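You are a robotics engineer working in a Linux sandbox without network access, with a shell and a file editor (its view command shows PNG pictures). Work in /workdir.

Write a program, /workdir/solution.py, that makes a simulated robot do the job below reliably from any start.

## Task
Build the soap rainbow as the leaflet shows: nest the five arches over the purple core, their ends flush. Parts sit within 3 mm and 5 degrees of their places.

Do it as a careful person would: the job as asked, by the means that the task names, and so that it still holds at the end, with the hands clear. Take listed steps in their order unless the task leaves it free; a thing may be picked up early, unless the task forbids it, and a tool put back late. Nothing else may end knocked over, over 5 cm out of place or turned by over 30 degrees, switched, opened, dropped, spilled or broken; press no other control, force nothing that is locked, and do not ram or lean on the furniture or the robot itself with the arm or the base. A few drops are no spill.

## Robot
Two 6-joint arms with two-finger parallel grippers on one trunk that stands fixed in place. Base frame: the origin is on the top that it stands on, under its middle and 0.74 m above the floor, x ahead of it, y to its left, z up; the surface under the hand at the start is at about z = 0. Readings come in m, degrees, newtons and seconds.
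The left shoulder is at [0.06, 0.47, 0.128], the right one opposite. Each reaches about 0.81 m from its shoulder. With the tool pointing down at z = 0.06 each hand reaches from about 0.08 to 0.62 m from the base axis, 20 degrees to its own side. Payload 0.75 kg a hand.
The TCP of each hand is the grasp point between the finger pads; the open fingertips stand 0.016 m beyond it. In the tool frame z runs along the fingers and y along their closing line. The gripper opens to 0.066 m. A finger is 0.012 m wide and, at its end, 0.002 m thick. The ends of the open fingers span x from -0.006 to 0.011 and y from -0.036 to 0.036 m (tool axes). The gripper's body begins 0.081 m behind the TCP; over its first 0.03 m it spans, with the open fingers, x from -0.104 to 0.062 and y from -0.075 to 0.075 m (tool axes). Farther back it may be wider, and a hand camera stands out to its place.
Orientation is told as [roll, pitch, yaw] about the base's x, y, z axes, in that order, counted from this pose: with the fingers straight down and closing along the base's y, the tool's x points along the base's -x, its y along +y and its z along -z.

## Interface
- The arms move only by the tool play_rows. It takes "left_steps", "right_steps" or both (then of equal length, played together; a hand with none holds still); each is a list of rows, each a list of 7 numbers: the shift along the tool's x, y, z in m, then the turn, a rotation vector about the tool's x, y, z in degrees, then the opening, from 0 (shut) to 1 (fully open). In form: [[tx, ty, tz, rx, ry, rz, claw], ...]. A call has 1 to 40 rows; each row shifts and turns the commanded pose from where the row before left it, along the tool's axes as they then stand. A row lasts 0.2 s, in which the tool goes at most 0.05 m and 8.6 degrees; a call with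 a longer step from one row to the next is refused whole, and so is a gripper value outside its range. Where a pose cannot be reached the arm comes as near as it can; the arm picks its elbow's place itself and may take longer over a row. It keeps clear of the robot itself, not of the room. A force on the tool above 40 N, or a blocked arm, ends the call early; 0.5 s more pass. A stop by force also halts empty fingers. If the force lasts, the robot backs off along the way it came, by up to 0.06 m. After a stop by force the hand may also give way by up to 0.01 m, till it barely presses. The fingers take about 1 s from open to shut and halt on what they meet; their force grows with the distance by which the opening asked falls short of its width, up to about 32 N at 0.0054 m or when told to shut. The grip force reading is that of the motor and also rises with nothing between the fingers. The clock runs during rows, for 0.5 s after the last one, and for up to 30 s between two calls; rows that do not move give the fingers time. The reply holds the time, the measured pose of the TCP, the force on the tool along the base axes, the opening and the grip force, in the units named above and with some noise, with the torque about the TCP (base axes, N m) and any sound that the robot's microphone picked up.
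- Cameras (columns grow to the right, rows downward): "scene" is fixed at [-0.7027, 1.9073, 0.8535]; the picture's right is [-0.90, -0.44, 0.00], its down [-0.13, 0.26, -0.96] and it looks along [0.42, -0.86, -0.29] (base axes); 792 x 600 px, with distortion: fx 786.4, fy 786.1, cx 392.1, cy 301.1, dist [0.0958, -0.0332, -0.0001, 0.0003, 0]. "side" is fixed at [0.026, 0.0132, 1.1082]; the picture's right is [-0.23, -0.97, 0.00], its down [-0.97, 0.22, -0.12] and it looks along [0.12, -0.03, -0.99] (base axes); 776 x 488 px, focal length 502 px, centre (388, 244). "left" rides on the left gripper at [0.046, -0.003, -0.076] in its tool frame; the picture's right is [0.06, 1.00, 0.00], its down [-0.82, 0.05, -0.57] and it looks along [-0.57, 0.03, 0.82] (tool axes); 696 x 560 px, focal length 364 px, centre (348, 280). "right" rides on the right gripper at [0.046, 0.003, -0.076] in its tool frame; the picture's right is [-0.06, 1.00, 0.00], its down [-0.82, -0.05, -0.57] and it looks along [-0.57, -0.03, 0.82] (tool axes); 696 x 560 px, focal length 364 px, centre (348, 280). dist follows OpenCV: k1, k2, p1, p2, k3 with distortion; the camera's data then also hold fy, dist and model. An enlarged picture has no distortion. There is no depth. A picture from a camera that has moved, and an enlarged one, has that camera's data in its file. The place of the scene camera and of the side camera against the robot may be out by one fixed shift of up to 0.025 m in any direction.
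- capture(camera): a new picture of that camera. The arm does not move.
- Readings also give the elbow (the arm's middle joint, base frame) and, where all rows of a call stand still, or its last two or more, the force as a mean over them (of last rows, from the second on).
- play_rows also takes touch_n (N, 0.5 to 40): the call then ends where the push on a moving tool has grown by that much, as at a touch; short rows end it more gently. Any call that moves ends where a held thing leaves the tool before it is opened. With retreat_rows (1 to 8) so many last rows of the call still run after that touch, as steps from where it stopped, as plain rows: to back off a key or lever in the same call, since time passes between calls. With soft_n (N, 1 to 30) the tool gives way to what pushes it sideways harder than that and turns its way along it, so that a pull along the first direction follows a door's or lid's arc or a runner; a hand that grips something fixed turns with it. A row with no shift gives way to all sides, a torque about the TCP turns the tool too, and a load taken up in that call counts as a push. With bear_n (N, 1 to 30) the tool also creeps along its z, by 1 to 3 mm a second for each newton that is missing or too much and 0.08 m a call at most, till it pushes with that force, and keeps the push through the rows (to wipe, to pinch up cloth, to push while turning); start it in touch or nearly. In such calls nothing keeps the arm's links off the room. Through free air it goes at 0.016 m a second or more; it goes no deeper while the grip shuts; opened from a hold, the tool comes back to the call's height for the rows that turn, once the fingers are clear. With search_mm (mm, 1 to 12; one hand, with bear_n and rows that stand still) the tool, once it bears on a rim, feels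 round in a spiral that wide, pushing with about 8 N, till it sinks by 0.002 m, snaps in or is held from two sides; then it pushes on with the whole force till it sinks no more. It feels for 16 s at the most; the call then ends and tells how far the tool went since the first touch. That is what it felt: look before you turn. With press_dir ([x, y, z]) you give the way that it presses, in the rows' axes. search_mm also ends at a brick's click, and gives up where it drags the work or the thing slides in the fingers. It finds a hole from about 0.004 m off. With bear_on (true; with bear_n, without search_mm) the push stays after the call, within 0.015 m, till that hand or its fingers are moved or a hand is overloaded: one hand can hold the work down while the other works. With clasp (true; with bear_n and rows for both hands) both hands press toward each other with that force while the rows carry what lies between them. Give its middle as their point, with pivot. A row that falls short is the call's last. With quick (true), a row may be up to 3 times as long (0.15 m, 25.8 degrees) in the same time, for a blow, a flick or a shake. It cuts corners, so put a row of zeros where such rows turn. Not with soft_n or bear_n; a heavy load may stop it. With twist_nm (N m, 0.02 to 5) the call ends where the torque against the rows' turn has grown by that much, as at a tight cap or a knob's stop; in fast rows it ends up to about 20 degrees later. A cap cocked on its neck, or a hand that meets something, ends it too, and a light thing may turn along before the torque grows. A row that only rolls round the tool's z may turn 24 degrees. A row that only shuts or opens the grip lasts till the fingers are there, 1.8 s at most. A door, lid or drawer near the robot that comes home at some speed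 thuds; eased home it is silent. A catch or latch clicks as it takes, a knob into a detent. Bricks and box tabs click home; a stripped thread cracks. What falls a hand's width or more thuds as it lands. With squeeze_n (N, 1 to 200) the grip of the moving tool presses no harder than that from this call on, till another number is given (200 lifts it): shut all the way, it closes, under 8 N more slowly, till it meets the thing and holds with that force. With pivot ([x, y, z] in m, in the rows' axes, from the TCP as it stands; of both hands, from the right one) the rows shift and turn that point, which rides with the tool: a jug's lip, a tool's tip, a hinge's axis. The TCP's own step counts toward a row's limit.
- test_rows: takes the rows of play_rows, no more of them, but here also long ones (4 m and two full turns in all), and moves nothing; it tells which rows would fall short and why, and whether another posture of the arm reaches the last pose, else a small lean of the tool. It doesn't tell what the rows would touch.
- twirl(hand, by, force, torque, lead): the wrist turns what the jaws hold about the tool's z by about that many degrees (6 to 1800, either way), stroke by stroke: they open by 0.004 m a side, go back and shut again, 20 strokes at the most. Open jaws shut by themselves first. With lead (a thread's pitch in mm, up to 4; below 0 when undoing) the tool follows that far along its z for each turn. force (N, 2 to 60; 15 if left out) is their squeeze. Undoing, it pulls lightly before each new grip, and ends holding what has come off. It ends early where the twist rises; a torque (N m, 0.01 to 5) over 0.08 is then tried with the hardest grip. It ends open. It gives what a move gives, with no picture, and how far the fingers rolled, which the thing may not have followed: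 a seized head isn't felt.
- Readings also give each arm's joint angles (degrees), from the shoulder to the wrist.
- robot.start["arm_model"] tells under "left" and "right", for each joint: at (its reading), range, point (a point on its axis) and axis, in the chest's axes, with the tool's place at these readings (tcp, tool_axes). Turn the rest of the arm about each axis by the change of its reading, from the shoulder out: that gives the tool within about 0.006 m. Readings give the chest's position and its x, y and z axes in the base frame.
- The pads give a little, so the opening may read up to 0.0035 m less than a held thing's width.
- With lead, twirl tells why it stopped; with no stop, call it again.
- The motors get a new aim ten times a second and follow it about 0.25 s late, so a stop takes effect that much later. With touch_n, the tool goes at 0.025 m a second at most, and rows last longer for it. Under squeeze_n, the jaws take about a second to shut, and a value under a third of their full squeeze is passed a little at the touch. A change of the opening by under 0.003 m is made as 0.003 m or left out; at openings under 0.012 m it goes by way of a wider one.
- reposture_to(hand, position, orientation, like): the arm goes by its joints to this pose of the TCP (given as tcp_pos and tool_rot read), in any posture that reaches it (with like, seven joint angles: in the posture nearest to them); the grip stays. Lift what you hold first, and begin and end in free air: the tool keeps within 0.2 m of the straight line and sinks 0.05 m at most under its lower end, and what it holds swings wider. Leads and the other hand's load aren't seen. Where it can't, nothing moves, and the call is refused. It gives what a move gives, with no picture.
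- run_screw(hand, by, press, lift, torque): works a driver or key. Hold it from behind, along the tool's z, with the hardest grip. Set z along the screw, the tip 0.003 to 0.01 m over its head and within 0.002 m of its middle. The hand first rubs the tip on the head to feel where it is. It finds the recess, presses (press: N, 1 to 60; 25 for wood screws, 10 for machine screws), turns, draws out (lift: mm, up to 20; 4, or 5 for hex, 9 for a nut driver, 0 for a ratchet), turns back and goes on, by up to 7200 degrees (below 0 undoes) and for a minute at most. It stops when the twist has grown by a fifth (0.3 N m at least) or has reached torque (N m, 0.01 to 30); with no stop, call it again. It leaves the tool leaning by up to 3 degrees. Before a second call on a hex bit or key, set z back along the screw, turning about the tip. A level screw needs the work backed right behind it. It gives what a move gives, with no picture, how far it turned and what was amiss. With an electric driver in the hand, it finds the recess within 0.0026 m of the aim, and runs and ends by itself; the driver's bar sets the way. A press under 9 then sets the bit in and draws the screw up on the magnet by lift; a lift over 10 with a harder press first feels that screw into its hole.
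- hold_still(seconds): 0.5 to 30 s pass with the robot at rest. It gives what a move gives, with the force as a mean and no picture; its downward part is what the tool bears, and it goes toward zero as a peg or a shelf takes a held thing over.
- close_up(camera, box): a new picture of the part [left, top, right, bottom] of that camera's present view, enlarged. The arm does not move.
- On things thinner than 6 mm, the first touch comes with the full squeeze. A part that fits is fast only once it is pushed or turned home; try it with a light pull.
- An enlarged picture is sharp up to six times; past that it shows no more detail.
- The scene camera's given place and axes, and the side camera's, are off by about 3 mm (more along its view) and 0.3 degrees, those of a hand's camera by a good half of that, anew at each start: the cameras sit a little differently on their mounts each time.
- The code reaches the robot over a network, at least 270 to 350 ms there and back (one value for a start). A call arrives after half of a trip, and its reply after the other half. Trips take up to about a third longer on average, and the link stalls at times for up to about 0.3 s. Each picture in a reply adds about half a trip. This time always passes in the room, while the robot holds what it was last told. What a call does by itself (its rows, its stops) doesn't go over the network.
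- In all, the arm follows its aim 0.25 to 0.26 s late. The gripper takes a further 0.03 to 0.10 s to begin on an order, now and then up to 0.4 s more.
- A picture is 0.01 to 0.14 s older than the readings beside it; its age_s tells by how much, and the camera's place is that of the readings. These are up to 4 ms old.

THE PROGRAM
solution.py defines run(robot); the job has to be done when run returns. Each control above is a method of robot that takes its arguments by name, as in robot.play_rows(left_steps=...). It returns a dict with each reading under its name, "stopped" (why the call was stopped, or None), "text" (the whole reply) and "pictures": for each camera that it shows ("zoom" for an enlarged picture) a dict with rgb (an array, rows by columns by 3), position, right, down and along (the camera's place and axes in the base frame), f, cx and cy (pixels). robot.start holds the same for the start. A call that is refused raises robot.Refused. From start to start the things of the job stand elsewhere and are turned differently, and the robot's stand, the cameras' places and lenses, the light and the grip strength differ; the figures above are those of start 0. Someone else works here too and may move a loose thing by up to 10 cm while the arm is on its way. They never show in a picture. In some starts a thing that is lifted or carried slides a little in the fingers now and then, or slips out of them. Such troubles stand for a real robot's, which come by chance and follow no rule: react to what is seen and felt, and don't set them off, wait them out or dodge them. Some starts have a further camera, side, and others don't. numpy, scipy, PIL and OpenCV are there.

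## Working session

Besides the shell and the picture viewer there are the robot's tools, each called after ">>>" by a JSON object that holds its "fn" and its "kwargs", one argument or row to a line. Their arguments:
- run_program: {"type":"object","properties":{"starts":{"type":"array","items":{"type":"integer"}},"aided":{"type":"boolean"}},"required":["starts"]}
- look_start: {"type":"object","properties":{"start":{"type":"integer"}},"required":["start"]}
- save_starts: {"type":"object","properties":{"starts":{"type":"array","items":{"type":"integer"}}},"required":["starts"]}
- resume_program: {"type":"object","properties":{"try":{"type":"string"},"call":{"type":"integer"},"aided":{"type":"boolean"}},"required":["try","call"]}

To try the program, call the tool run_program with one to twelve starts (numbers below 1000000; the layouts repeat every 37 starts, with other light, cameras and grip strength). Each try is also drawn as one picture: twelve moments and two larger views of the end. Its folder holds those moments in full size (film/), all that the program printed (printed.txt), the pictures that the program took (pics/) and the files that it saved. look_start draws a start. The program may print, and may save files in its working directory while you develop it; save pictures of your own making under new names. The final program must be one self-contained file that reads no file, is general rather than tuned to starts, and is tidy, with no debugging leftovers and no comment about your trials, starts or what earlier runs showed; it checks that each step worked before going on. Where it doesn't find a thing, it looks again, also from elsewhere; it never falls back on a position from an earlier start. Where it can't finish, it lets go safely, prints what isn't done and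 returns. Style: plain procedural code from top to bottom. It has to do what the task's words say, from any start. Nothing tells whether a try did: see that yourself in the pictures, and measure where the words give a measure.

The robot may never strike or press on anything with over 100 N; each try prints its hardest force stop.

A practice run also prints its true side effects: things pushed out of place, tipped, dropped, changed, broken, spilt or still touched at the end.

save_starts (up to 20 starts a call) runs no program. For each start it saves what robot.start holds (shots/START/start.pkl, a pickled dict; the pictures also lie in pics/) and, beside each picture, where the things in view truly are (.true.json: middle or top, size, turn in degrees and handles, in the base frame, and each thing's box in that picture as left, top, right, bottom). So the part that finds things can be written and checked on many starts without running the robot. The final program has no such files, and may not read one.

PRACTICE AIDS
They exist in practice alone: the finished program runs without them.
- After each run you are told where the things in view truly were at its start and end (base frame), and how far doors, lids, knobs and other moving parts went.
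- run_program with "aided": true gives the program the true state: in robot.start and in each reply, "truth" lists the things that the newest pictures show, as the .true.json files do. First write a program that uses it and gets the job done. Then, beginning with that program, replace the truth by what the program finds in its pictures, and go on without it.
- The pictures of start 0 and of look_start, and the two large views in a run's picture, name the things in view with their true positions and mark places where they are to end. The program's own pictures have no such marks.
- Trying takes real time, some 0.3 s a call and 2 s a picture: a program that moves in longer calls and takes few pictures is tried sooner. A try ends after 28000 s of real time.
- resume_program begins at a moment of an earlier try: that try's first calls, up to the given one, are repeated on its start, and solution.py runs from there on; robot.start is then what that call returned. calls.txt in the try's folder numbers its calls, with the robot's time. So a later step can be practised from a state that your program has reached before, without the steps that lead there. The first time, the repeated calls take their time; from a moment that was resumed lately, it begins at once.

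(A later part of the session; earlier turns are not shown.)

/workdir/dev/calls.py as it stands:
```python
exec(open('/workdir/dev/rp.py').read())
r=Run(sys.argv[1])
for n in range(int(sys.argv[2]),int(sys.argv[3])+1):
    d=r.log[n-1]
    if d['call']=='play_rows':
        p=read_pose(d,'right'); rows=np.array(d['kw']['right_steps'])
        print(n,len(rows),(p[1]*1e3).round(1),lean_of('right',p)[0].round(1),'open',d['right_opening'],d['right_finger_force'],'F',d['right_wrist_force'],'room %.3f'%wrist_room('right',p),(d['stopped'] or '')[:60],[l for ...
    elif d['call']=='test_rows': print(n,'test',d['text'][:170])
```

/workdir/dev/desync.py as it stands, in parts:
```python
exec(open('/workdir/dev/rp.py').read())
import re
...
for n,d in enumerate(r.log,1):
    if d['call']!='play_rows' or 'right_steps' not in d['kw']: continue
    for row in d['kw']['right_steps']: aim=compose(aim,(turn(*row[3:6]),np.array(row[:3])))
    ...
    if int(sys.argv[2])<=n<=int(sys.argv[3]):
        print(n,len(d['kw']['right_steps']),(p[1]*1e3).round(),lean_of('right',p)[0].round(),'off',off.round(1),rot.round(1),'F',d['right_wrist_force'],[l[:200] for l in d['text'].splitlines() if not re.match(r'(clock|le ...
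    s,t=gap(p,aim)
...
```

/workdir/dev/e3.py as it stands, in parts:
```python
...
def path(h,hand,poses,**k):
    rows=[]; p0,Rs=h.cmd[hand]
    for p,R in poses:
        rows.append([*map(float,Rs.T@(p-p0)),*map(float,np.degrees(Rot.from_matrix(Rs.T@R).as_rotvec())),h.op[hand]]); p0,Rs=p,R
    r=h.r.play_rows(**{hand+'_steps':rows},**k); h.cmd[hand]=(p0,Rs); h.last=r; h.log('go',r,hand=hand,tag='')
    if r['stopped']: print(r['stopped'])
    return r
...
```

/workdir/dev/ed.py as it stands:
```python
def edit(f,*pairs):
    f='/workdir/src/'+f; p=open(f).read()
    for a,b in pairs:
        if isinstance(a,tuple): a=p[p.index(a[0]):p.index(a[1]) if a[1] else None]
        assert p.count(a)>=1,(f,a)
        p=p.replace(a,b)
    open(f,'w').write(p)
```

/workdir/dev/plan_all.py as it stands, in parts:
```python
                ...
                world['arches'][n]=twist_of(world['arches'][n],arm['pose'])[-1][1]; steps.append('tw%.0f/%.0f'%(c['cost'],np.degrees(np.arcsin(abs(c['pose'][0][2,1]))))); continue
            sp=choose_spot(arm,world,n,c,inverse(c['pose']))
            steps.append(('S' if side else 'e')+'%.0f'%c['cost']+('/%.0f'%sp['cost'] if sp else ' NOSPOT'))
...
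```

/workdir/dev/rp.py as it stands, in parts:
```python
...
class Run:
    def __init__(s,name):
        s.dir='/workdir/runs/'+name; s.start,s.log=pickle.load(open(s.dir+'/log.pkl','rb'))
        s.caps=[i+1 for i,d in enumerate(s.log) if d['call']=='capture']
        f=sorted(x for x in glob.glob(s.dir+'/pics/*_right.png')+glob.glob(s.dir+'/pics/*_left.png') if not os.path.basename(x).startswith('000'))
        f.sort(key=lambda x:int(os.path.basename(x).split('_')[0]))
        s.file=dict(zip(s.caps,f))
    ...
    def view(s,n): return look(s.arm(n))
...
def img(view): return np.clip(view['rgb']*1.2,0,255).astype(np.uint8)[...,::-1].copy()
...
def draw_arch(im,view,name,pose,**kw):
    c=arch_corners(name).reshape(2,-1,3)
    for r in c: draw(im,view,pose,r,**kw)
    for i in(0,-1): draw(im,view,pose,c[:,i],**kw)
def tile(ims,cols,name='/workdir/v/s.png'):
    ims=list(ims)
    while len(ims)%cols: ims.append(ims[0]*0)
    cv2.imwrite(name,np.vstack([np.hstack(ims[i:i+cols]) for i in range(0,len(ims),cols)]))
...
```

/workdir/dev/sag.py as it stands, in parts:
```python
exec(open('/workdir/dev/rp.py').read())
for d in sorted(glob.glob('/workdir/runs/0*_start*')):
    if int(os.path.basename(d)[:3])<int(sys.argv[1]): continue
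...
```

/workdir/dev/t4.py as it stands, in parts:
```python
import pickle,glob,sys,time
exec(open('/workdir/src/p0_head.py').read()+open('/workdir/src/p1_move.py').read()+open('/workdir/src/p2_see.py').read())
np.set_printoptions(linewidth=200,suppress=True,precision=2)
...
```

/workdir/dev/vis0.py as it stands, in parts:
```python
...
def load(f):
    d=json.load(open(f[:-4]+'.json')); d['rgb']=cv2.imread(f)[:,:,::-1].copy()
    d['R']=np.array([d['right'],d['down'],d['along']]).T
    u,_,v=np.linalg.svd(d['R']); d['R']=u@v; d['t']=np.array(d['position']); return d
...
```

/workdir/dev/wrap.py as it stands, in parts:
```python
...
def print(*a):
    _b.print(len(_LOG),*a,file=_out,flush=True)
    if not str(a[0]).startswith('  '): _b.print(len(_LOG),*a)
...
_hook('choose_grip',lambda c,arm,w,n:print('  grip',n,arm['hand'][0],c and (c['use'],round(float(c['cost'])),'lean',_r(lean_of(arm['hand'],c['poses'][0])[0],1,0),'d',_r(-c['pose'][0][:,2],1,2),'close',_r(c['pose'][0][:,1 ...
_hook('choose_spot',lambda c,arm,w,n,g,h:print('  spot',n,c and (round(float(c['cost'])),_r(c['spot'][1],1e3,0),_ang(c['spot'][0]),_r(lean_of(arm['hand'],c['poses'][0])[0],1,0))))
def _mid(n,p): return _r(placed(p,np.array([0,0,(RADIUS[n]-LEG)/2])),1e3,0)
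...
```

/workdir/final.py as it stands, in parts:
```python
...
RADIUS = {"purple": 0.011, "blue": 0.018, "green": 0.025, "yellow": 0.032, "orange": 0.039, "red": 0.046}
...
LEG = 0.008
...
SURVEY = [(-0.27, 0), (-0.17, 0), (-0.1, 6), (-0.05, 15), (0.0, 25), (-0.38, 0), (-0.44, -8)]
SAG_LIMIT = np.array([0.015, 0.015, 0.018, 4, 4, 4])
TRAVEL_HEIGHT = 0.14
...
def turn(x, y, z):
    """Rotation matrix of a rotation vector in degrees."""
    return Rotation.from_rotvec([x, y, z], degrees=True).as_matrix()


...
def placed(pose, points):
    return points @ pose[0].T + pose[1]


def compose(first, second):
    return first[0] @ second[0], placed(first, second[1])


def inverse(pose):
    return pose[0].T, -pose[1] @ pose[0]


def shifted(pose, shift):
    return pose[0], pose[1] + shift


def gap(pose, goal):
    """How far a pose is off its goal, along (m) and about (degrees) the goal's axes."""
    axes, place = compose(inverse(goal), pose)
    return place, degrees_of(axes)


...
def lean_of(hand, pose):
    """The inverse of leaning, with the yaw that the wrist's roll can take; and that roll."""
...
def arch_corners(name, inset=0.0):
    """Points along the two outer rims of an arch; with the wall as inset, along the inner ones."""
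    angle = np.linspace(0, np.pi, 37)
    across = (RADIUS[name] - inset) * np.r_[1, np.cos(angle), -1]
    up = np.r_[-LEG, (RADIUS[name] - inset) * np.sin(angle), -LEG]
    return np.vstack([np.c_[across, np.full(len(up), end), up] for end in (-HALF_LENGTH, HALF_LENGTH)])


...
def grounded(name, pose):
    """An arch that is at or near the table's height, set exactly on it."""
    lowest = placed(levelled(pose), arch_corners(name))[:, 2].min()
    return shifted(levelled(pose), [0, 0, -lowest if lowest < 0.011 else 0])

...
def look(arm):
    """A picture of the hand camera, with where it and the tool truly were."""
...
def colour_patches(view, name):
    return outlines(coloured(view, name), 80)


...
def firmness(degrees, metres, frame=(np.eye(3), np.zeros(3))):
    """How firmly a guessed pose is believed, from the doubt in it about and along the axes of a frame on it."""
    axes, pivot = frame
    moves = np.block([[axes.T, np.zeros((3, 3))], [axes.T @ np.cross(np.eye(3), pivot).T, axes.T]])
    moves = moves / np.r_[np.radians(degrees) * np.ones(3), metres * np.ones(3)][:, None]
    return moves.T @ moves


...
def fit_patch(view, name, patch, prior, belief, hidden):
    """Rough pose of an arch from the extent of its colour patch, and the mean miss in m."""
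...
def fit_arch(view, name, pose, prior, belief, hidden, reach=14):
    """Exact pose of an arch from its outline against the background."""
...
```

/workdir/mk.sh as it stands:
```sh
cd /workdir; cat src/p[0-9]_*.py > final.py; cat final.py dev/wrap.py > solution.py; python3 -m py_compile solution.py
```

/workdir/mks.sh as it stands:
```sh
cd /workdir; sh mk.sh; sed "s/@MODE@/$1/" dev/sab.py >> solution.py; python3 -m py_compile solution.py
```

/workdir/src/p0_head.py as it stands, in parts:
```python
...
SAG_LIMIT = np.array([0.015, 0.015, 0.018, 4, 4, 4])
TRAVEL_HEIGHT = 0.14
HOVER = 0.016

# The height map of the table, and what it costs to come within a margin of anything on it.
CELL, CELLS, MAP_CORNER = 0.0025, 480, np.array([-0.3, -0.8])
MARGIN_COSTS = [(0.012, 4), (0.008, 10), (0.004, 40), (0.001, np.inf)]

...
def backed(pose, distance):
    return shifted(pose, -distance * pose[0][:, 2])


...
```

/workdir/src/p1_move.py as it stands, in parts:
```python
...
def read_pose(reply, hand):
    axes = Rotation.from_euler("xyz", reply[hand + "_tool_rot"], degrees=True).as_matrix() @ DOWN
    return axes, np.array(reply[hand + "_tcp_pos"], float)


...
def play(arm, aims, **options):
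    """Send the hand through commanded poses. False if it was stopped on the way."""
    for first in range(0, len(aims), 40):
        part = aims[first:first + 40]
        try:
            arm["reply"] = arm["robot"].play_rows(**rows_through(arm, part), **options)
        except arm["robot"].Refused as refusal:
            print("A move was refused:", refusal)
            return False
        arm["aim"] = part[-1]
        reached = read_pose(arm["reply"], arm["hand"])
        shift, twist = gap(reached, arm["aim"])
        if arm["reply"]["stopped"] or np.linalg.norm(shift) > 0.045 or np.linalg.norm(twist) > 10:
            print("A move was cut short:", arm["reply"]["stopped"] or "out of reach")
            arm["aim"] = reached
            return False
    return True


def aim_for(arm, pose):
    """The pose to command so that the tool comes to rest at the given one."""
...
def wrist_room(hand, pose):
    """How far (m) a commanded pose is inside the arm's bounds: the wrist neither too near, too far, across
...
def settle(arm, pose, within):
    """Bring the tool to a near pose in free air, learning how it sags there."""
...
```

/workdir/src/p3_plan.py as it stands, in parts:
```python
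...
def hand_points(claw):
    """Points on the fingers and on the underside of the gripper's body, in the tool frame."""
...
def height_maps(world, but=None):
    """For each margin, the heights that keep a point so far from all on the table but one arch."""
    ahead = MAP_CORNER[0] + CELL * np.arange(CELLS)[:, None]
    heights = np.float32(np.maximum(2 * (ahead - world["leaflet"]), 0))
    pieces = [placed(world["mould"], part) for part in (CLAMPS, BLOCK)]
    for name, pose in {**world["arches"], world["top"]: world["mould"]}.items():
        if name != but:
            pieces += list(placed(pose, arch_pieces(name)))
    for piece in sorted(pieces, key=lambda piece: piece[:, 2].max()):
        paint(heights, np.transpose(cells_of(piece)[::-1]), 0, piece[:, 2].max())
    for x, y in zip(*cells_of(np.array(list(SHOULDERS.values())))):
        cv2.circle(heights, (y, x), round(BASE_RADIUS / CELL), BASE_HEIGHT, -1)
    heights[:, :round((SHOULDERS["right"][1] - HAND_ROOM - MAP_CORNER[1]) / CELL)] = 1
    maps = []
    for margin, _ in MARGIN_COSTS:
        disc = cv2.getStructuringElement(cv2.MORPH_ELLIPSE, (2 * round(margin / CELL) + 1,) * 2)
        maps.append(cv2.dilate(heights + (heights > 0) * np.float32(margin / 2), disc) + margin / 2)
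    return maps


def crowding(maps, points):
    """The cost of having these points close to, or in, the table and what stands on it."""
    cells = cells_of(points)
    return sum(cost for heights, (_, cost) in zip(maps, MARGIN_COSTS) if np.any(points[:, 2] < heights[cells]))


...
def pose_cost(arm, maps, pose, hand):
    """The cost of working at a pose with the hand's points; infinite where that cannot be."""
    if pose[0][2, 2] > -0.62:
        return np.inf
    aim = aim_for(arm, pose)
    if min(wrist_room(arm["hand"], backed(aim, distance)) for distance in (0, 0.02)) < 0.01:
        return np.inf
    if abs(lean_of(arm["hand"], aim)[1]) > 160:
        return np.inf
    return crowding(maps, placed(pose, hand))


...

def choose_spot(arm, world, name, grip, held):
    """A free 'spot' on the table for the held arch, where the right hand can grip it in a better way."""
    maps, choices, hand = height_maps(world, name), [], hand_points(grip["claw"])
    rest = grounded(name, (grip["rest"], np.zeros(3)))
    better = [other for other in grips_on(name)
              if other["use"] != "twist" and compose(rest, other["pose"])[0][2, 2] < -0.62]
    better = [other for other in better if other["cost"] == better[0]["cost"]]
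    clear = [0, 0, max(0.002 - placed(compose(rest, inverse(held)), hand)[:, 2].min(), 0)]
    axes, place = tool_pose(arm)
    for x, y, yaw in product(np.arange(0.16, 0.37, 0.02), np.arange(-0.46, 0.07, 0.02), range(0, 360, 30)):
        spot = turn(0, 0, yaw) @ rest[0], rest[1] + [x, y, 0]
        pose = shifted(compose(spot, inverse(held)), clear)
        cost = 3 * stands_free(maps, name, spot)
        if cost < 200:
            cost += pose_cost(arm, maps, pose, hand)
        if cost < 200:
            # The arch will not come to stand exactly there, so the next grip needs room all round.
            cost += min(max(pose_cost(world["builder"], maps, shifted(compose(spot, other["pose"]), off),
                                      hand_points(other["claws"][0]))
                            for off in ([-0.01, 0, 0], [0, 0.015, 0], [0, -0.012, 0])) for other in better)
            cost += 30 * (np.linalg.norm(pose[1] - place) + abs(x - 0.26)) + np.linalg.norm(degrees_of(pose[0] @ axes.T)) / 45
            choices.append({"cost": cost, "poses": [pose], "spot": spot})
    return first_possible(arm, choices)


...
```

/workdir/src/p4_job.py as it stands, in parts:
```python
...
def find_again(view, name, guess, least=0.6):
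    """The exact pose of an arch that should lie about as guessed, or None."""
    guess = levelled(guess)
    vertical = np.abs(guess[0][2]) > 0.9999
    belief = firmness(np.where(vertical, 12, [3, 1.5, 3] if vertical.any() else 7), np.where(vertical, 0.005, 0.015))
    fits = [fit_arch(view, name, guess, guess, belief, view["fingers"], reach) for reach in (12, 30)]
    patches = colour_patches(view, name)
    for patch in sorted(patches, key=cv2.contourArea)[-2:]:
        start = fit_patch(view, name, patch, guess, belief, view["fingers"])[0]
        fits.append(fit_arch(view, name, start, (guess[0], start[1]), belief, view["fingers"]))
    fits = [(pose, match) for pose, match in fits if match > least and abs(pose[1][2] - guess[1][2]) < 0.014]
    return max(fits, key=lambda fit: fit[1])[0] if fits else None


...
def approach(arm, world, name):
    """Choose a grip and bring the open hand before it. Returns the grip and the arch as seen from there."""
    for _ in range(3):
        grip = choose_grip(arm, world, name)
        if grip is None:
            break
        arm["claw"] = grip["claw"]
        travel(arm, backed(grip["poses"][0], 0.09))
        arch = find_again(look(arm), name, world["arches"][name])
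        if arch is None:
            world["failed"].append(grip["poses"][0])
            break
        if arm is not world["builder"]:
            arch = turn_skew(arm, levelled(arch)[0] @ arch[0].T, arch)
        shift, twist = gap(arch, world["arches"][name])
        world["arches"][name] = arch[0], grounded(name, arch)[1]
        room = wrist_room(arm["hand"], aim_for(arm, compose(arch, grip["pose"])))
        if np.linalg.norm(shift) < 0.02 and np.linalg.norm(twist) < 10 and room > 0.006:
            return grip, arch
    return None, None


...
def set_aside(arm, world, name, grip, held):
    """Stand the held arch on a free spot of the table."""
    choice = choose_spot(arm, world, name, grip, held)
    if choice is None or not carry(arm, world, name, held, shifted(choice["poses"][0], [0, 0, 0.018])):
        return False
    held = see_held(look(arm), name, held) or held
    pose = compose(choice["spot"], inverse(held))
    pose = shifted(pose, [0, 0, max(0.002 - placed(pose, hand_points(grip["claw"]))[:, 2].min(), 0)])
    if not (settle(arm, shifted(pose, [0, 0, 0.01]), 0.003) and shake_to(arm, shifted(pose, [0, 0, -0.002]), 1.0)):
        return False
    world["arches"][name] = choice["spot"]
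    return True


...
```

```bash
cd /workdir; cat > dev/oor.py <<'E'
exec(open('/workdir/dev/rp.py').read())
import re,collections
kinds=collections.Counter()
for d0 in sorted(glob.glob('/workdir/runs/0*_start*')):
    if int(os.path.basename(d0)[:3])<int(sys.argv[1]): continue
    try: start,log=pickle.load(open(d0+'/log.pkl','rb'))
    except Exception: continue
    aim=read_pose(start,'right'); last=np.zeros(3)
    for n,d in enumerate(log,1):
        if d.get('call')!='play_rows': continue
        L=[l for l in d['text'].splitlines() if not re.match(r'(clock|left_|right_|chest|right joints allow|left joints allow|truth|- )',l)]
        for l in L: kinds[re.sub(r'[-\d.]+','#',l)[:90]]+=1
        if 'right_steps' not in d['kw']: continue
        for row in d['kw']['right_steps']: aim=compose(aim,(turn(*row[3:6]),np.array(row[:3])))
        p=read_pose(d,'right'); off=(p[1]-aim[1])*1e3
        if 'out of reach' in d['text']: print(os.path.basename(d0),n,len(d['kw']['right_steps']),(p[1]*1e3).round(),lean_of('right',p)[0].round(),'room %.0f'%(1e3*wrist_room('right',p)),last.round(),off.round(),[l for l in L if 'out of reach' in l][0][58:200])
        s,t=gap(p,aim); last=off
        if d['stopped'] or np.linalg.norm(s)>.045 or np.linalg.norm(t)>10: aim=p
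for k,v in kinds.most_common(12): print(v,k)
E
python3 dev/oor.py 14 | cut -c1-260
```

```text
015_start26 75 27 [  31. -306.   31.] [ -7.  29. 178.] room 24 [-1. -1. -0.] [-1.  0.  0.]  row 4 (row 4: the arm would meet the robot's body; short by 0.004 m and 1.0 degrees)
015_start26 96 33 [  37. -303.   29.] [ -7.  40. 192.] room 30 [-0.  0.  1.] [-1.  2.  1.]  row 10 (row 10: the arm would meet the robot's body; short by 0.005 m and 1.0 degrees)
020_start33 478 33 [ 175. -373.   48.] [-32.  15.  83.] room 56 [-1.  3. -0.] [-1.  7.  2.]  row 10 (row 10: the arm would meet the robot's body; short by 0.005 m and 1.0 degrees)
020_start33 479 27 [ 175. -373.   48.] [-32.  15.  83.] room 55 [-1.  7.  2.] [-1. 10.  4.]  row 1 (row 1: the arm would meet the robot's body; short by 0.003 m and 0.0 degrees)
020_start33 480 27 [ 175. -373.   48.] [-32.  15.  83.] room 55 [-1. 10.  4.] [-1. 13.  6.]  row 1 (row 1: the arm would meet the robot's body; short by 0.004 m and 0.0 degrees)
020_start33 482 27 [ 175. -373.   48.] [-32.  15.  83.] room 55 [-1. 13.  6.] [-2. 17.  8.]  row 1 (row 1: the arm would meet the robot's body; short by 0.004 m and 1.0 degrees)
020_start33 483 27 [ 175. -373.   48.] [-32.  15.  83.] room 55 [-2. 17.  8.] [-3. 19.  9.]  row 1 (row 1: the arm would meet the robot's body; short by 0.003 m and 1.0 degrees)
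020_start33 484 27 [ 176. -373.   46.] [-32.  15.  83.] room 55 [-3. 19.  9.] [-3. 19. 10.]  row 4 (row 4: the arm would meet the robot's body; short by 0.005 m and 1.0 degrees)
020_start33 486 27 [ 177. -373.   46.] [-32.  15.  83.] room 56 [-3. 19. 10.] [-3. 19. 10.]  row 4 (row 4: the arm would meet the robot's body; short by 0.003 m and 1.0 degrees)
020_start33 487 27 [ 176. -374.   45.] [-32.  15.  83.] room 55 [-3. 19. 10.] [-3. 18. 10.]  row 4 (row 4: the arm would meet the robot's body; short by 0.005 m and 1.0 degrees)
020_start33 488 27 [ 177. -374.   45.] [-32.  15.  83.] room 56 [-3. 18. 10.] [-3. 18.  9.]  row 4 (row 4: the arm would meet the robot's body; short by 0.005 m and 1.0 degrees)
025_start14 821 31 [ 317. -342.   41.] [ 53. -19.  94.] room 30 [4. 0. 3.] [2. 2. 2.]  row 8 (row 8: joint 6 at its end (1 is at the shoulder); short by 0.007 m and 2.0 degrees)
025_start14 822 27 [ 317. -344.   40.] [ 53. -19.  94.] room 29 [2. 2. 2.] [2. 4. 5.]  row 1 (row 1: joint 6 at its end (1 is at the shoulder); short by 0.004 m and 1.0 degrees)
025_start14 823 27 [ 317. -345.   40.] [ 53. -19.  95.] room 28 [2. 4. 5.] [1. 4. 8.]  row 1 (row 1: joint 6 at its end (1 is at the shoulder); short by 0.003 m and 1.0 degrees)
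025_start14 824 29 [ 317. -345.   40.] [ 53. -19.  95.] room 28 [1. 4. 8.] [ 1.  5. 22.]  row 1 (row 1: joint 6 at its end (1 is at the shoulder); short by 0.004 m and 0.0 degrees)
025_start35 318 12 [ 331. -326.  135.] [-53.  37.  57.] room 8 [ 3. -1. -0.] [ 27.  45. -23.]  row 2 (row 2: joint 5 at its end (1 is at the shoulder); short by 0.009 m and 0.0 degrees)
700 stops so far: #
394 hardest press of base, trunk or arm so far: # N
53 stopped in row # (right hand): the held thing left the tool; the commanded pose is now the
26 the right forearm leant on something, up to # N
13 stopped in row # (right hand): the arm was blocked; the commanded pose is now the measured
11 right hand out of reach, approached as far as the arm can: row # (row #: the arm would mee
5 right hand out of reach, approached as far as the arm can: row # (row #: joint # at its en
2 stopped in row # (right hand): the arm was blocked (forearm on something outside); the com
1 stopped in row # (right hand): the arm was blocked (hand on something outside); the comman
```

```bash
cd /workdir; grep -l "" runs/0{14,15,16,17,18,19,20,22,24,25}*/log.pkl | while read f; do python3 - "$f" <<'E'
import pickle,sys,re
s,l=pickle.load(open(sys.argv[1],'rb'))
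t=[m for d in l for m in re.findall(r'hardest press.*',d.get('text',''))]
if t: print(sys.argv[1],t[-1])
E
done; cat > dev/t1.py <<'E'
exec(open('/workdir/dev/rp.py').read())
r=Run('025_start14'); ims=[]
for n,name,c,yaw,pitch,roll in((284,'yellow',[.274,-.275,.02],-1,178,8),(297,'yellow',[.279,-.271,.02],-3,194,7),(401,'yellow',[.273,-.28,.02],-5,188,5),(436,'yellow',[.26,-.28,.02],0,180,0)):
    v=r.view(n)
    axes=turn(0,0,yaw)@turn(0,pitch,0); guess=grounded(name,(axes,np.array(c)-axes[:,2]*(RADIUS[name]-LEG)/2))
    belief=firmness(7,.015)
    fits=[fit_arch(v,name,guess,guess,belief,v['fingers'],k) for k in(12,30)]
    for patch in sorted(colour_patches(v,name), key=cv2.contourArea)[-2:]:
        start = fit_patch(v, name, patch, guess, belief, v["fingers"])[0]
        fits.append(fit_arch(v, name, start, (guess[0], start[1]), belief, v["fingers"]))
    print(n,[(np.round((p[1]-guess[1])*1e3).tolist(),np.round(gap(p,guess)[1]).tolist(),round(float(m),2)) for p,m in fits])
    im=img(v); draw_arch(im,v,name,max(fits,key=lambda f:f[1])[0]); draw_arch(im,v,name,guess,col=(255,0,0)); ims.append(im[:380,100:600])
tile(ims,2)
E
python3 dev/t1.py
```

```text
runs/022_start36/log.pkl hardest press of base, trunk or arm so far: 39 N
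284 [([-5.0, 20.0, -25.0], [-7.0, 12.0, 4.0], 0.38), ([-6.0, 1.0, -17.0], [6.0, -9.0, 3.0], 0.69), ([-7.0, -6.0, -17.0], [-2.0, -8.0, 5.0], 0.49)]
297 [([-3.0, -6.0, 5.0], [7.0, 1.0, 3.0], 0.32), ([-10.0, 3.0, -18.0], [2.0, -0.0, 2.0], 0.46), ([-10.0, 3.0, -19.0], [2.0, -0.0, 2.0], 0.48)]
401 [([-1.0, -4.0, 9.0], [13.0, 3.0, 2.0], 0.4), ([-10.0, 1.0, -27.0], [-3.0, 4.0, -0.0], 0.65), ([-10.0, 1.0, -27.0], [-3.0, 4.0, -1.0], 0.61)]
436 [([1.0, -9.0, 2.0], [-24.0, 3.0, 1.0], 0.26), ([-1.0, -9.0, -5.0], [-4.0, -3.0, -2.0], 0.27), ([0.0, 4.0, -22.0], [5.0, 12.0, 5.0], 0.59), ([0.0, 4.0, -22.0], [5.0, 12.0, 5.0], 0.61)]
```

View /workdir/v/s.png

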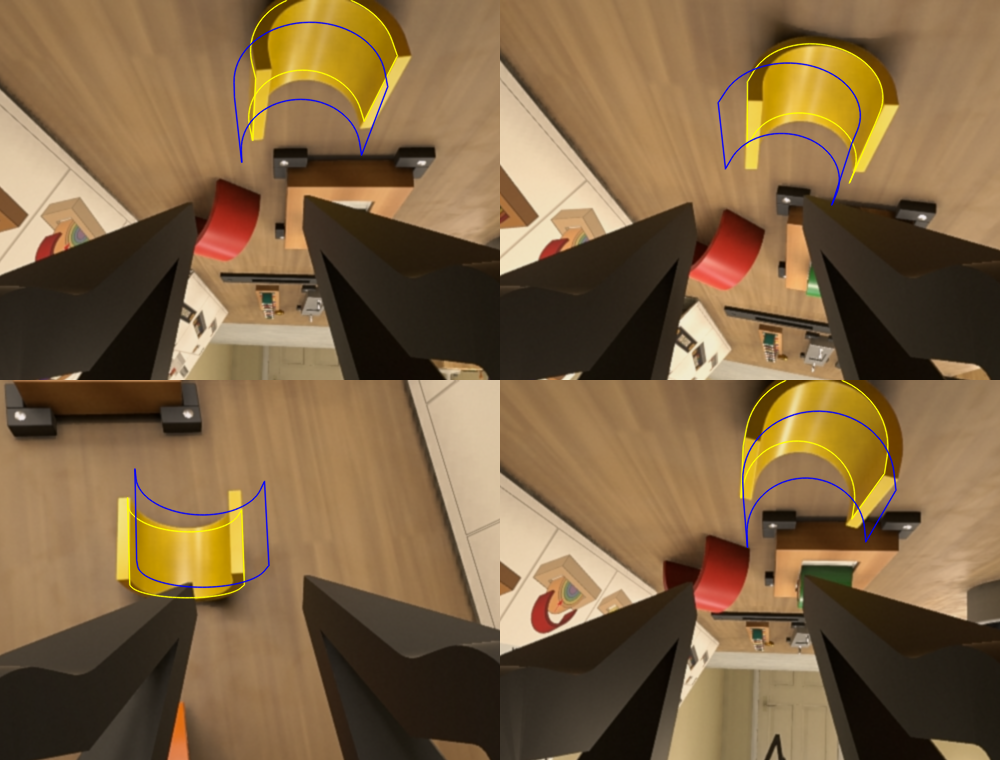

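```bash
cd /workdir; cat > dev/zerr.py <<'E'
import glob,re,numpy as np,ast
R=[]
for f in sorted(glob.glob('/workdir/runs/0*_start*/dev.txt')):
    if int(f.split('/')[3][:3])<14: continue
    L=open(f).read().splitlines()
    for a,b in zip(L,L[1:]):
        m=re.search(r"grip \w+ (?:r )?\('\w+', \d+, 'lean', (\[.*?\])",a); k=re.search(r"again \w+ \((\[.*?\]), .*\(\[(.*?)\], (\S+), (\S+)\)",b)
        if m and k:
            lean=np.hypot(*ast.literal_eval(m[1])[:2]); e=np.array(ast.literal_eval(k[1]))-np.array(ast.literal_eval('['+k[2]+']'))*1e3
            R.append((lean,*e,float(k[4])))
R=np.array(R); np.set_printoptions(precision=1,suppress=True)
for lo,hi in((0,8),(8,20),(20,32),(32,60)):
    S=R[(R[:,0]>=lo)&(R[:,0]<hi)]
    print(lo,hi,len(S),'z',np.percentile(S[:,3],[0,2,16,50,84,98,100]),'xy',np.percentile(np.hypot(S[:,1],S[:,2]),[50,84,98]))
E
python3 dev/zerr.py
```

```text
0 8 326 z [-7.  -4.5 -2.   0.   1.   3.   5. ] xy [ 3.6  6.4 11. ]
8 20 43 z [-9.  -8.2 -4.  -1.   1.   4.3  6. ] xy [ 5.4  8.3 13.7]
20 32 83 z [-11.   -9.7  -4.   -1.    2.    5.    6. ] xy [ 5.7  7.3 10.6]
32 60 129 z [-14. -10.  -6.  -1.   2.   6.   6.] xy [ 5.4 10.  17.4]
```

```bash
cd /workdir; python3 - <<'E'
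exec(open('dev/ed.py').read())
edit('p0_head.py',('np.array([0.015, 0.015, 0.018, 4, 4, 4])','np.array([0.02, 0.02, 0.025, 5, 5, 5])'))
edit('p1_move.py',
('''            arm["aim"] = reached
            return False
''','''            arm["aim"] = reached
            return False
        if "out of reach" in arm["reply"]["text"]:
            # The next rows count from as far as the arm came.
            arm["aim"], arm["sag"] = reached, np.zeros(6)
'''))
edit('p3_plan.py',
('def choose_spot(arm, world, name, grip, held):','def choose_spot(arm, world, name, grip):'),
('compose(rest, inverse(held))','compose(rest, grip["pose"])'),
('''    clear = [0, 0, max(0.002 - placed(compose(rest, grip["pose"]), hand)[:, 2].min(), 0)]
''','''    clear = [0, 0, max(0.002 - placed(compose(rest, grip["pose"]), hand)[:, 2].min(), 0)]
'''),
('compose(spot, inverse(held))','compose(spot, grip["pose"])'))
edit('p4_job.py',
('choice = choose_spot(arm, world, name, grip, held)','choice = choose_spot(arm, world, name, grip)'),
(('''    pose = compose(choice["spot"], inverse(held))''','''    if not (settle(arm, shifted(pose, [0, 0, 0.01])'''),
'''    pose, hand = compose(choice["spot"], inverse(held)), hand_points(grip["claw"])
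    if pose_cost(arm, height_maps(world, name), shifted(pose, [0, 0, 0.01]), hand) == np.inf:
        pose = choice["poses"][0]
    lowest = min(placed(compose(pose, held), arch_corners(name))[:, 2].min(), placed(pose, hand)[:, 2].min() - 0.002)
    pose = shifted(pose, [0, 0, -lowest])
'''),
('''    fits = [(pose, match) for pose, match in fits if match > least and abs(pose[1][2] - guess[1][2]) < 0.014]
''','''    # The more the hand leans, the less true are its readings, and with them the height that is seen.
    rise = 0.014 + 0.022 * np.linalg.norm(view["tool"][0][:2, 2])
    fits = [(pose, match) for pose, match in fits if match > least and abs(pose[1][2] - guess[1][2]) < rise]
'''),
('''        arch = find_again(look(arm), name, world["arches"][name])
''','''        guess = world["arches"][name]
        arch = find_again(look(arm), name, guess, 0.6 if guess[0][2, 2] > 0.98 else 0.45)
'''),
('''        shift, twist = gap(arch, world["arches"][name])
''',''),
('''        if np.linalg.norm(shift) < 0.02 and np.linalg.norm(twist) < 10 and room > 0.006:
''','''        if np.linalg.norm((arch[1] - guess[1])[:2]) < 0.02 and np.linalg.norm(gap(arch, guess)[1]) < 10 and room > 0.006:
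'''))
E
sed -i 's/lambda c,arm,w,n,g,h:/lambda c,arm,w,n,g:/' dev/wrap.py; sed -i "s/choose_spot(arm,world,n,c,inverse(c\['pose'\]))/choose_spot(arm,world,n,c)/" dev/plan_all.py; grep -n "choose_spot" dev/*.py | cut -c1-120; sh mks.sh side; python3 dev/plan_all.py 26 20; sed -n '/^def set_aside/,/^def enters/p' final.py
```

```text
dev/plan_all.py:32:            sp=choose_spot(arm,world,n,c)
dev/wrap.py:36:_hook('choose_spot',lambda c,arm,w,n,g:print('  spot',n,c and (round(float(c['cost'])),_r(c['spot'][1],1e
26 b tw156/0 S76/25; g e56/5
20 b S106/21; g e53/8; r e38/3
def set_aside(arm, world, name, grip, held):
    """Stand the held arch on a free spot of the table."""
    choice = choose_spot(arm, world, name, grip)
    if choice is None or not carry(arm, world, name, held, shifted(choice["poses"][0], [0, 0, 0.018])):
        return False
    held = see_held(look(arm), name, held) or held
    pose, hand = compose(choice["spot"], inverse(held)), hand_points(grip["claw"])
    if pose_cost(arm, height_maps(world, name), shifted(pose, [0, 0, 0.01]), hand) == np.inf:
        pose = choice["poses"][0]
    lowest = min(placed(compose(pose, held), arch_corners(name))[:, 2].min(), placed(pose, hand)[:, 2].min() - 0.002)
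    pose = shifted(pose, [0, 0, -lowest])
    if not (settle(arm, shifted(pose, [0, 0, 0.01]), 0.003) and shake_to(arm, shifted(pose, [0, 0, -0.002]), 1.0)):
        return False
    world["arches"][name] = choice["spot"]
    return True


def enters_pocket(name, arch, mould):
```

>>> {"fn": "run_program", "kwargs": {
  "starts": [14,5],
  "aided": true
}}

```text
start 14: the program ran to its end; ended at 1823 s after 672 calls; force stops 0; side effects: none; picture: runs/026_start14/film.png
truly, at the start (base frame, m): blue soap arch middle [0.283, -0.254, 0.013], turned -167.0 degrees; green soap arch middle [0.27, 0.09, 0.017], turned 78.0 degrees; yellow soap arch middle [0.137, -0.185, 0.02], turned 123.0 degrees; orange soap arch middle [0.247, -0.374, 0.024], turned 89.0 degrees; red soap arch middle [0.357, -0.091, 0.027], turned 48.0 degrees; stamp leaflet middle [0.529, 0.36, 0.133], turned -90.0 degrees; green letter block middle [0.315, 0.45, 0.021], turned -90.0 degrees; purple letter block middle [0.315, 0.42, 0.021], turned -90.0 degrees; orange letter block middle [0.315, 0.39, 0.021], turned -90.0 degrees; blue letter block middle [0.315, 0.36, 0.021], turned -90.0 degrees; yellow letter block middle [0.315, 0.33, 0.021], turned -90.0 degrees; letter rack middle [0.315, 0.36, 0.006], turned -90.0 degrees; red letter block middle [0.315, 0.3, 0.021], turned -90.0 degrees; teal letter block middle [0.315, 0.27, 0.021], turned -90.0 degrees; soap stamp body middle [0.217, 0.36, 0.02], turned -90.0 degrees; rainbow leaflet middle [0.549, -0.17, 0.133], turned -87.0 degrees
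truly, at the end (base frame, m): blue soap arch middle [0.241, -0.099, 0.033], turned -90.0 degrees; green soap arch middle [0.239, -0.099, 0.037], turned 90.0 degrees; yellow soap arch middle [0.24, -0.099, 0.04], turned -90.0 degrees; orange soap arch middle [0.239, -0.099, 0.044], turned 90.0 degrees; red soap arch middle [0.241, -0.099, 0.047], turned 90.0 degrees; orange letter block middle [0.315, 0.39, 0.021], turned -90.0 degrees; purple letter block middle [0.315, 0.42, 0.021], turned -90.0 degrees; blue letter block middle [0.315, 0.36, 0.021], turned -90.0 degrees; green letter block middle [0.315, 0.45, 0.021], turned -90.0 degrees; yellow letter block middle [0.315, 0.33, 0.021], turned -90.0 degrees; soap stamp body middle [0.217, 0.36, 0.02], turned -90.0 degrees; letter rack middle [0.315, 0.36, 0.006], turned -90.0 degrees; red letter block middle [0.315, 0.3, 0.021], turned -90.0 degrees; teal letter block middle [0.315, 0.27, 0.021], turned -90.0 degrees; stamp leaflet middle [0.529, 0.36, 0.133], turned -90.0 degrees; clamp frame middle [0.29, 0.188, 0.004], turned 0.0 degrees
43 The blue arch is not where it should be; looking for it.
164 The green arch is not where it should be; looking for it.
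285 The yellow arch is not where it should be; looking for it.
304 The yellow arch is not where it should be; looking for it.
401 The orange arch is not where it should be; looking for it.
527 The red arch is not where it should be; looking for it.
547 The red arch is not where it should be; looking for it.
565 The red arch is not where it should be; looking for it.
584 The red arch is not where it should be; looking for it.
671 The rainbow is built.

start 5: the program ran to its end; ended at 2100 s after 725 calls; force stops 0; side effects: none; picture: runs/026_start5/film.png
truly, at the start (base frame, m): blue soap arch middle [0.367, -0.247, 0.013], turned -2.0 degrees; green soap arch middle [0.378, -0.067, 0.017], turned -110.0 degrees; yellow soap arch middle [0.328, 0.052, 0.02], turned 10.0 degrees; orange soap arch middle [0.236, -0.258, 0.024], turned 172.0 degrees; red soap arch middle [0.231, 0.051, 0.027], turned -98.0 degrees; clamp frame middle [0.29, 0.188, 0.004], turned 0.0 degrees; rainbow mould middle [0.24, -0.1, 0.02], turned -90.0 degrees; teal letter block middle [0.315, 0.27, 0.021], turned -90.0 degrees; rainbow leaflet middle [0.569, -0.161, 0.133], turned -89.0 degrees; letter rack middle [0.315, 0.36, 0.006], turned -90.0 degrees; stamp leaflet middle [0.529, 0.36, 0.133], turned -90.0 degrees; soap stamp body middle [0.217, 0.36, 0.02], turned -90.0 degrees
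truly, at the end (base frame, m): blue soap arch middle [0.24, -0.101, 0.033], turned -90.0 degrees; green soap arch middle [0.24, -0.1, 0.037], turned -90.0 degrees; yellow soap arch middle [0.24, -0.101, 0.04], turned 90.0 degrees; orange soap arch middle [0.241, -0.101, 0.044], turned -90.0 degrees; red soap arch middle [0.24, -0.101, 0.047], turned 90.0 degrees; soap stamp body middle [0.217, 0.36, 0.02], turned -90.0 degrees; letter rack middle [0.315, 0.36, 0.006], turned -90.0 degrees; teal letter block middle [0.315, 0.27, 0.021], turned -90.0 degrees; stamp leaflet middle [0.529, 0.36, 0.133], turned -90.0 degrees; clamp frame middle [0.29, 0.188, 0.004], turned 0.0 degrees; rainbow mould middle [0.24, -0.101, 0.02], turned -90.0 degrees; rainbow leaflet middle [0.588, -0.157, 0.133], turned -86.0 degrees
30 The blue arch is not where it should be; looking for it.
48 The blue arch is not where it should be; looking for it.
75 The blue arch is not where it should be; looking for it.
203 The green arch is not where it should be; looking for it.
324 The yellow arch is not where it should be; looking for it.
353 A move was cut short: stopped in row 23 (right hand): the held thing left the tool; the commanded pose is now the measured one
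355 The yellow arch is not where it should be; looking for it.
380 A move was cut short: stopped in row 10 (right hand): the held thing left the tool; the commanded pose is now the measured one
382 The yellow arch is not where it should be; looking for it.
429 A move was cut short: stopped in row 13 (right hand): the held thing left the tool; the commanded pose is now the measured one
431 The yellow arch is not where it should be; looking for it.
484 The orange arch is not where it should be; looking for it.
544 A move was cut short: stopped in row 6 (right hand): the held thing left the tool; the commanded pose is now the measured one
546 The orange arch is not where it should be; looking for it.
605 The red arch is not where it should be; looking for it.
671 A move was cut short: stopped in row 7 (right hand): the held thing left the tool; the commanded pose is now the measured one
673 The red arch is not where it should be; looking for it.
724 The rainbow is built.
```

```bash
cd /workdir; cat > dev/moved.py <<'E'
exec(open('/workdir/dev/rp.py').read())
for d0 in sorted(sum((glob.glob('/workdir/runs/'+a) for a in sys.argv[1:]),[])):
    try: start,log=pickle.load(open(d0+'/log.pkl','rb'))
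    except Exception: continue
    last={}
    for n,d in enumerate([start]+log):
        for t in d.get('truth',[]) or []:
            if 'arch' in t['name'] or 'centre' not in t: continue
            c=np.array(t['centre'])
            if t['name'] in last and np.linalg.norm(c-last[t['name']][1])>0.0025: print(os.path.basename(d0),t['name'],last[t['name']],n,c)
            last[t['name']]=(n,c)
E
python3 dev/moved.py '01[4-9]_*' '02*' | sed 's/array//'
```

```text
014_start20 rainbow mould (220, ([ 0.24, -0.1 ,  0.02])) 221 [ 0.24 -0.1   0.03]
014_start20 rainbow mould (224, ([ 0.24, -0.1 ,  0.03])) 225 [ 0.24 -0.1   0.02]
019_start29 rainbow leaflet (297, ([ 0.52, -0.15,  0.13])) 301 [ 0.53 -0.15  0.13]
019_start29 rainbow leaflet (321, ([ 0.53, -0.15,  0.13])) 322 [ 0.54 -0.15  0.13]
022_start36 rainbow leaflet (633, ([ 0.56, -0.2 ,  0.13])) 634 [ 0.56 -0.2   0.13]
025_start14 rainbow leaflet (468, ([ 0.55, -0.17,  0.13])) 469 [ 0.56 -0.17  0.13]
025_start14 rainbow leaflet (471, ([ 0.56, -0.17,  0.13])) 472 [ 0.57 -0.17  0.13]
025_start14 rainbow leaflet (473, ([ 0.57, -0.17,  0.13])) 474 [ 0.58 -0.17  0.13]
025_start35 rainbow leaflet (225, ([ 0.55, -0.18,  0.13])) 226 [ 0.55 -0.18  0.13]
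025_start36 rainbow leaflet (400, ([ 0.56, -0.2 ,  0.13])) 401 [ 0.56 -0.2   0.13]
025_start36 rainbow leaflet (402, ([ 0.56, -0.2 ,  0.13])) 403 [ 0.56 -0.2   0.13]
026_start14 rainbow leaflet (192, ([ 0.55, -0.17,  0.13])) 196 [ 0.56 -0.17  0.13]
026_start14 rainbow leaflet (197, ([ 0.56, -0.17,  0.13])) 198 [ 0.56 -0.17  0.13]
026_start14 rainbow leaflet (213, ([ 0.56, -0.17,  0.13])) 217 [ 0.57 -0.17  0.13]
026_start14 rainbow leaflet (219, ([ 0.57, -0.17,  0.13])) 220 [ 0.57 -0.17  0.13]
026_start5 rainbow leaflet (214, ([ 0.57, -0.16,  0.13])) 215 [ 0.58 -0.16  0.13]
026_start5 rainbow leaflet (216, ([ 0.58, -0.16,  0.13])) 217 [ 0.59 -0.16  0.13]
```

```bash
cd /workdir; for a in "026_start5 213 218" "026_start14 193 221" "025_start14 467 475" "025_start36 399 404" "019_start29 298 302"; do set -- $a; echo $a; grep -h survey runs/$1/dev.txt | head -1 | sed 's/.*leaflet//'; python3 dev/calls.py $1 $2 $3 | grep -v test | cut -c1-110; done
```

```text
026_start5 213 218
 [1000.0, 480.0, 475.0, 471.0, 467.0, 517.0]
215 22 [ 387.6 -248.1  107.5] [ 4.9 47.6 15.2] open 0.0659 0.1 F [1.5, 1.1, 7.0] room 0.044  ["right joints al
217 5 [ 355.5 -252.8   61.5] [ 3.3 49.2 14.2] open 0.0659 0.1 F [13.3, 5.5, -2.2] room 0.074  ["right joints a
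218 28 [ 347.3 -252.    57.8] [ 2.5 48.9 15.1] open 0.0659 0.1 F [0.9, 0.8, -1.3] room 0.080  ["right joints a
026_start14 193 221
 [471.0, 464.0, 456.0, 448.0, 439.0, 500.0]
193 6 [ 251.6 -288.6   74.1] [  4.6 -32.8  -7.5] open 0.066 0.1 F [1.8, -0.8, -6.7] room 0.011  ["right joints
196 18 [ 365.  -275.2  102.9] [ 5.8 42.2 -3.2] open 0.066 0.0 F [-0.4, 1.0, 7.3] room 0.077  ["right joints al
198 6 [ 338.7 -291.2   51.6] [ 5.  43.  -4.8] open 0.066 0.0 F [8.5, 4.1, -0.8] room 0.110  ["right joints all
199 28 [ 333.7 -294.2   47.2] [ 5.  42.6 -4.9] open 0.066 0.0 F [-1.4, -0.9, -0.6] room 0.116  ["right joints 
201 34 [ 305.6 -289.8   22.2] [ -3.9  39.8 -11.3] open 0.066 0.0 F [0.1, 0.5, -0.9] room 0.137  ["right joints
203 28 [ 310.7 -284.    25. ] [ -7.2  42.7 -11.5] open 0.066 0.0 F [0.5, 0.2, -0.4] room 0.119  ["right joints
205 7 [ 310.6 -283.9   25.1] [ -7.2  42.7 -11.5] open 0.0492 18.4 F [0.5, 0.8, -0.2] room 0.119  ["right joint
208 6 [ 308.8 -285.7   69. ] [ -7.7  43.5 -11.3] open 0.0492 18.3 F [0.2, 0.3, -5.6] room 0.095  ["right joint
209 18 [ 293.6 -281.4   64.3] [ -2.4 -47.5  -6.7] open 0.0492 18.9 F [1.6, 0.6, 4.7] room 0.043  ["right joint
211 28 [ 291.4 -280.3   53.6] [ -1.5 -47.1  -5.4] open 0.0492 18.3 F [0.0, 3.5, -2.8] room 0.042  ["right join
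212 29 [ 291.9 -281.4   41.8] [ -1.9 -47.1  -5.6] open 0.0492 18.5 F [-0.4, 1.9, 1.0] room 0.043  ["right join
213 7 [ 291.9 -280.9   41.8] [ -1.7 -47.1  -5.7] open 0.066 0.0 F [-0.4, 2.5, -0.3] room 0.043  ["right joints
214 6 [ 262.5 -282.3   73.6] [ -2.4 -47.2  -6.4] open 0.066 0.1 F [2.8, 3.6, -4.2] room 0.013  ["right joints 
217 21 [ 377.1 -276.4  106.2] [ 5.8 42.  -3.7] open 0.066 0.1 F [0.0, 0.6, 6.5] room 0.071  ["right joints all
220 7 [ 389.7 -297.   106.4] [  4.1  41.6 -10.2] open 0.066 0.0 F [-0.9, 1.2, 5.1] room 0.065  ["right joints 
025_start14 467 475
 [471.0, 464.0, 455.0, 448.0, 439.0, 500.0]
468 40 [ 363.3 -198.1  129.2] [-0.3 42.3  4.6] open 0.03 0.1 F [-0.1, 1.1, 5.1] room 0.045  ["right joints all
469 2 [ 363.3 -197.1  115.8] [ 0.  42.2  4.3] open 0.03 0.1 F [0.5, 3.0, 6.3] room 0.049  ["right joints allow
472 6 [ 379.4 -210.3  113.8] [-2.6 41.  -0.2] open 0.03 0.1 F [-2.8, -1.9, 4.0] room 0.040  ["right joints all
474 6 [ 348.1 -222.3   62.5] [-3.2 43.2 -1.2] open 0.03 0.1 F [12.2, 6.2, -3.0] room 0.079  ["right joints all
475 28 [ 339.8 -221.8   60. ] [-3.1 42.6 -0.4] open 0.03 0.0 F [-1.1, -0.7, -0.8] room 0.087  ["right joints a
025_start36 399 404
 [500.0, 476.0, 452.0, 425.0, 419.0, 1000.0]
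401 21 [ 372.5 -235.9  119.7] [-24.7  40.1  16.7] open 0.03 0.1 F [-15.7, -10.5, 1.8] room 0.007  ["right join
403 6 [ 344.6 -256.3   78.7] [-26.9  39.7  16.6] open 0.03 0.1 F [12.9, 8.6, -3.2] room 0.045  ["right joints 
404 28 [ 338.1 -259.1   77.2] [-26.6  39.   16.7] open 0.03 0.0 F [-0.7, -1.3, -0.2] room 0.052  ["right joint
019_start29 298 302
 [1000.0, 446.0, 431.0, 418.0, 403.0, 437.0]
298 6 [ 226.8 -280.6   64.3] [ -1.4 -36.5 179.8] open 0.0265 0.1 F [-0.9, -0.5, -6.9] room 0.005  ["right join
301 39 [ 360.  -340.6  113.2] [-8.5 45.7 13.7] open 0.0265 0.1 F [1.0, 1.9, 5.6] room 0.049  ["right joints al
```

```bash
cd /workdir; python3 - <<'E'
import json
for s in (0,5):
  for c in('scene','right'):
    d=json.load(open(f'shots/{s}/pics/000_{c}.true.json'))
    for t in (d if isinstance(d,list) else d.get('truth',d.get('things'))):
        if 'leaflet' in t['name']: print(s,c,t)
E
grep -h cpu runs/02[4-6]*/dev.txt runs/017*/dev.txt
```

```text
0 scene {'name': 'stamp leaflet', 'centre': [0.529, 0.31, 0.133], 'size': [0.42, 0.193, 0.265], 'yaw': -90.0, 'tilt': 0, 'foot_top_z': [0.0, 0.265], 'box': [168, 276, 319, 427]}
0 right {'name': 'stamp leaflet', 'centre': [0.529, 0.31, 0.133], 'size': [0.42, 0.193, 0.265], 'yaw': -90.0, 'tilt': 0, 'foot_top_z': [0.0, 0.265]}
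5 scene {'name': 'rainbow leaflet', 'centre': [0.569, -0.161, 0.133], 'size': [0.42, 0.193, 0.265], 'yaw': -89.0, 'tilt': 0, 'foot_top_z': [0.0, 0.265], 'box': [-10, 160, 348, 446]}
5 scene {'name': 'stamp leaflet', 'centre': [0.529, 0.36, 0.133], 'size': [0.42, 0.193, 0.265], 'yaw': -90.0, 'tilt': 0, 'foot_top_z': [0.0, 0.265], 'box': [-11, 465, -1, 496]}
5 right {'name': 'rainbow leaflet', 'centre': [0.569, -0.161, 0.133], 'size': [0.42, 0.193, 0.265], 'yaw': -89.0, 'tilt': 0, 'foot_top_z': [0.0, 0.265], 'box': [226, 229, 696, 560]}
5 right {'name': 'stamp leaflet', 'centre': [0.529, 0.36, 0.133], 'size': [0.42, 0.193, 0.265], 'yaw': -90.0, 'tilt': 0, 'foot_top_z': [0.0, 0.265]}
250   cpu 30.146537955
1445   cpu 266.809852717
691   cpu 98.13303742699999
595   cpu 91.181281918
672   cpu 96.18342999400001
725   cpu 119.33797467
217   cpu 35.537910663
270   cpu 33.351467733
219   cpu 31.963373004999998
192   cpu 24.278861779
250   cpu 46.80212904
210   cpu 25.603919174999998
```

```bash
cd /workdir; python3 - <<'E'
exec(open('dev/ed.py').read())
edit('p0_head.py',('TRAVEL_HEIGHT = 0.14\n','TRAVEL_HEIGHT = 0.14\nSTAND_OFF = 0.09\n'),
('MARGIN_COSTS = ','LEAFLET_SLOPE = 2.75\nMARGIN_COSTS = '))
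edit('p3_plan.py',
('np.maximum(2 * (ahead - world["leaflet"]), 0)','np.maximum(LEAFLET_SLOPE * (ahead - world["leaflet"]), 0)'),
('''    return crowding(maps, placed(pose, hand))
''','''    return crowding(maps, np.vstack([placed(backed(pose, distance), hand) for distance in (0, STAND_OFF)]))
'''),
('''    """The cost of working at a pose with the hand's points; infinite where that cannot be."""''',
 '''    """The cost of coming in to a pose with the hand's points; infinite where that cannot be."""'''))
edit('p4_job.py',('backed(grip["poses"][0], 0.09)','backed(grip["poses"][0], STAND_OFF)'))
E
sh mk.sh; (python3 dev/plan_all.py $(seq 0 18) > v/pa1.txt &  python3 dev/plan_all.py $(seq 19 36) > v/pa2.txt; wait); cat v/pa1.txt v/pa2.txt
```

```text
0 r e41/3
1 o e51/8; r e41/6
2 g e42/8; y tw91/20 e41/6
3 g e56/10
4 y tw90/20 e41/6; r e52/7
5 y e36/6
6 r e40/5
7 b e66/5; g S76/27; r e41/6
8 g S65/21; r e41/8
9 b e42/7; y e35/6; r tw90/16 e36/5
10 r e40/6
11 g e42/4; r e37/4
12 b S66/19; g e47/4; r e52/7
13 b e42/8; g e41/6; o e37/6; r sq12
14 g e35/3
15 r e35/5
16 b e36/7; g S65/23; r e41/6
17 g e46/10; r e40/7
18 
19 b e57/6; g e52/7; r e40/6
20 b S106/21; g e53/8; r e38/3
21 y tw96/24 e46/5; r tw94/16 e43/7
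22 g e46/8
23 o e41/7
24 y sq16; r e61/8
25 g e52/6; y e47/3; r e45/7
26 b tw156/0 S76/25; g e56/5
27 b e41/7; g e48/6; r tw84/12 e36/6
28 g e40/4; y sq14; r e65/9
29 
30 g e36/6
31 b e42/5; g e45/5; o e35/6
32 b tw105/16 e41/11; y e59/6
33 g e52/4; y tw97/24 e46/9; o e46/7
34 g S67/24
35 
36 g e41/10; y e38/5; r tw86/12 e36/7
```

```bash
cd /workdir; sh mks.sh mould
```

```text
(no output)
```

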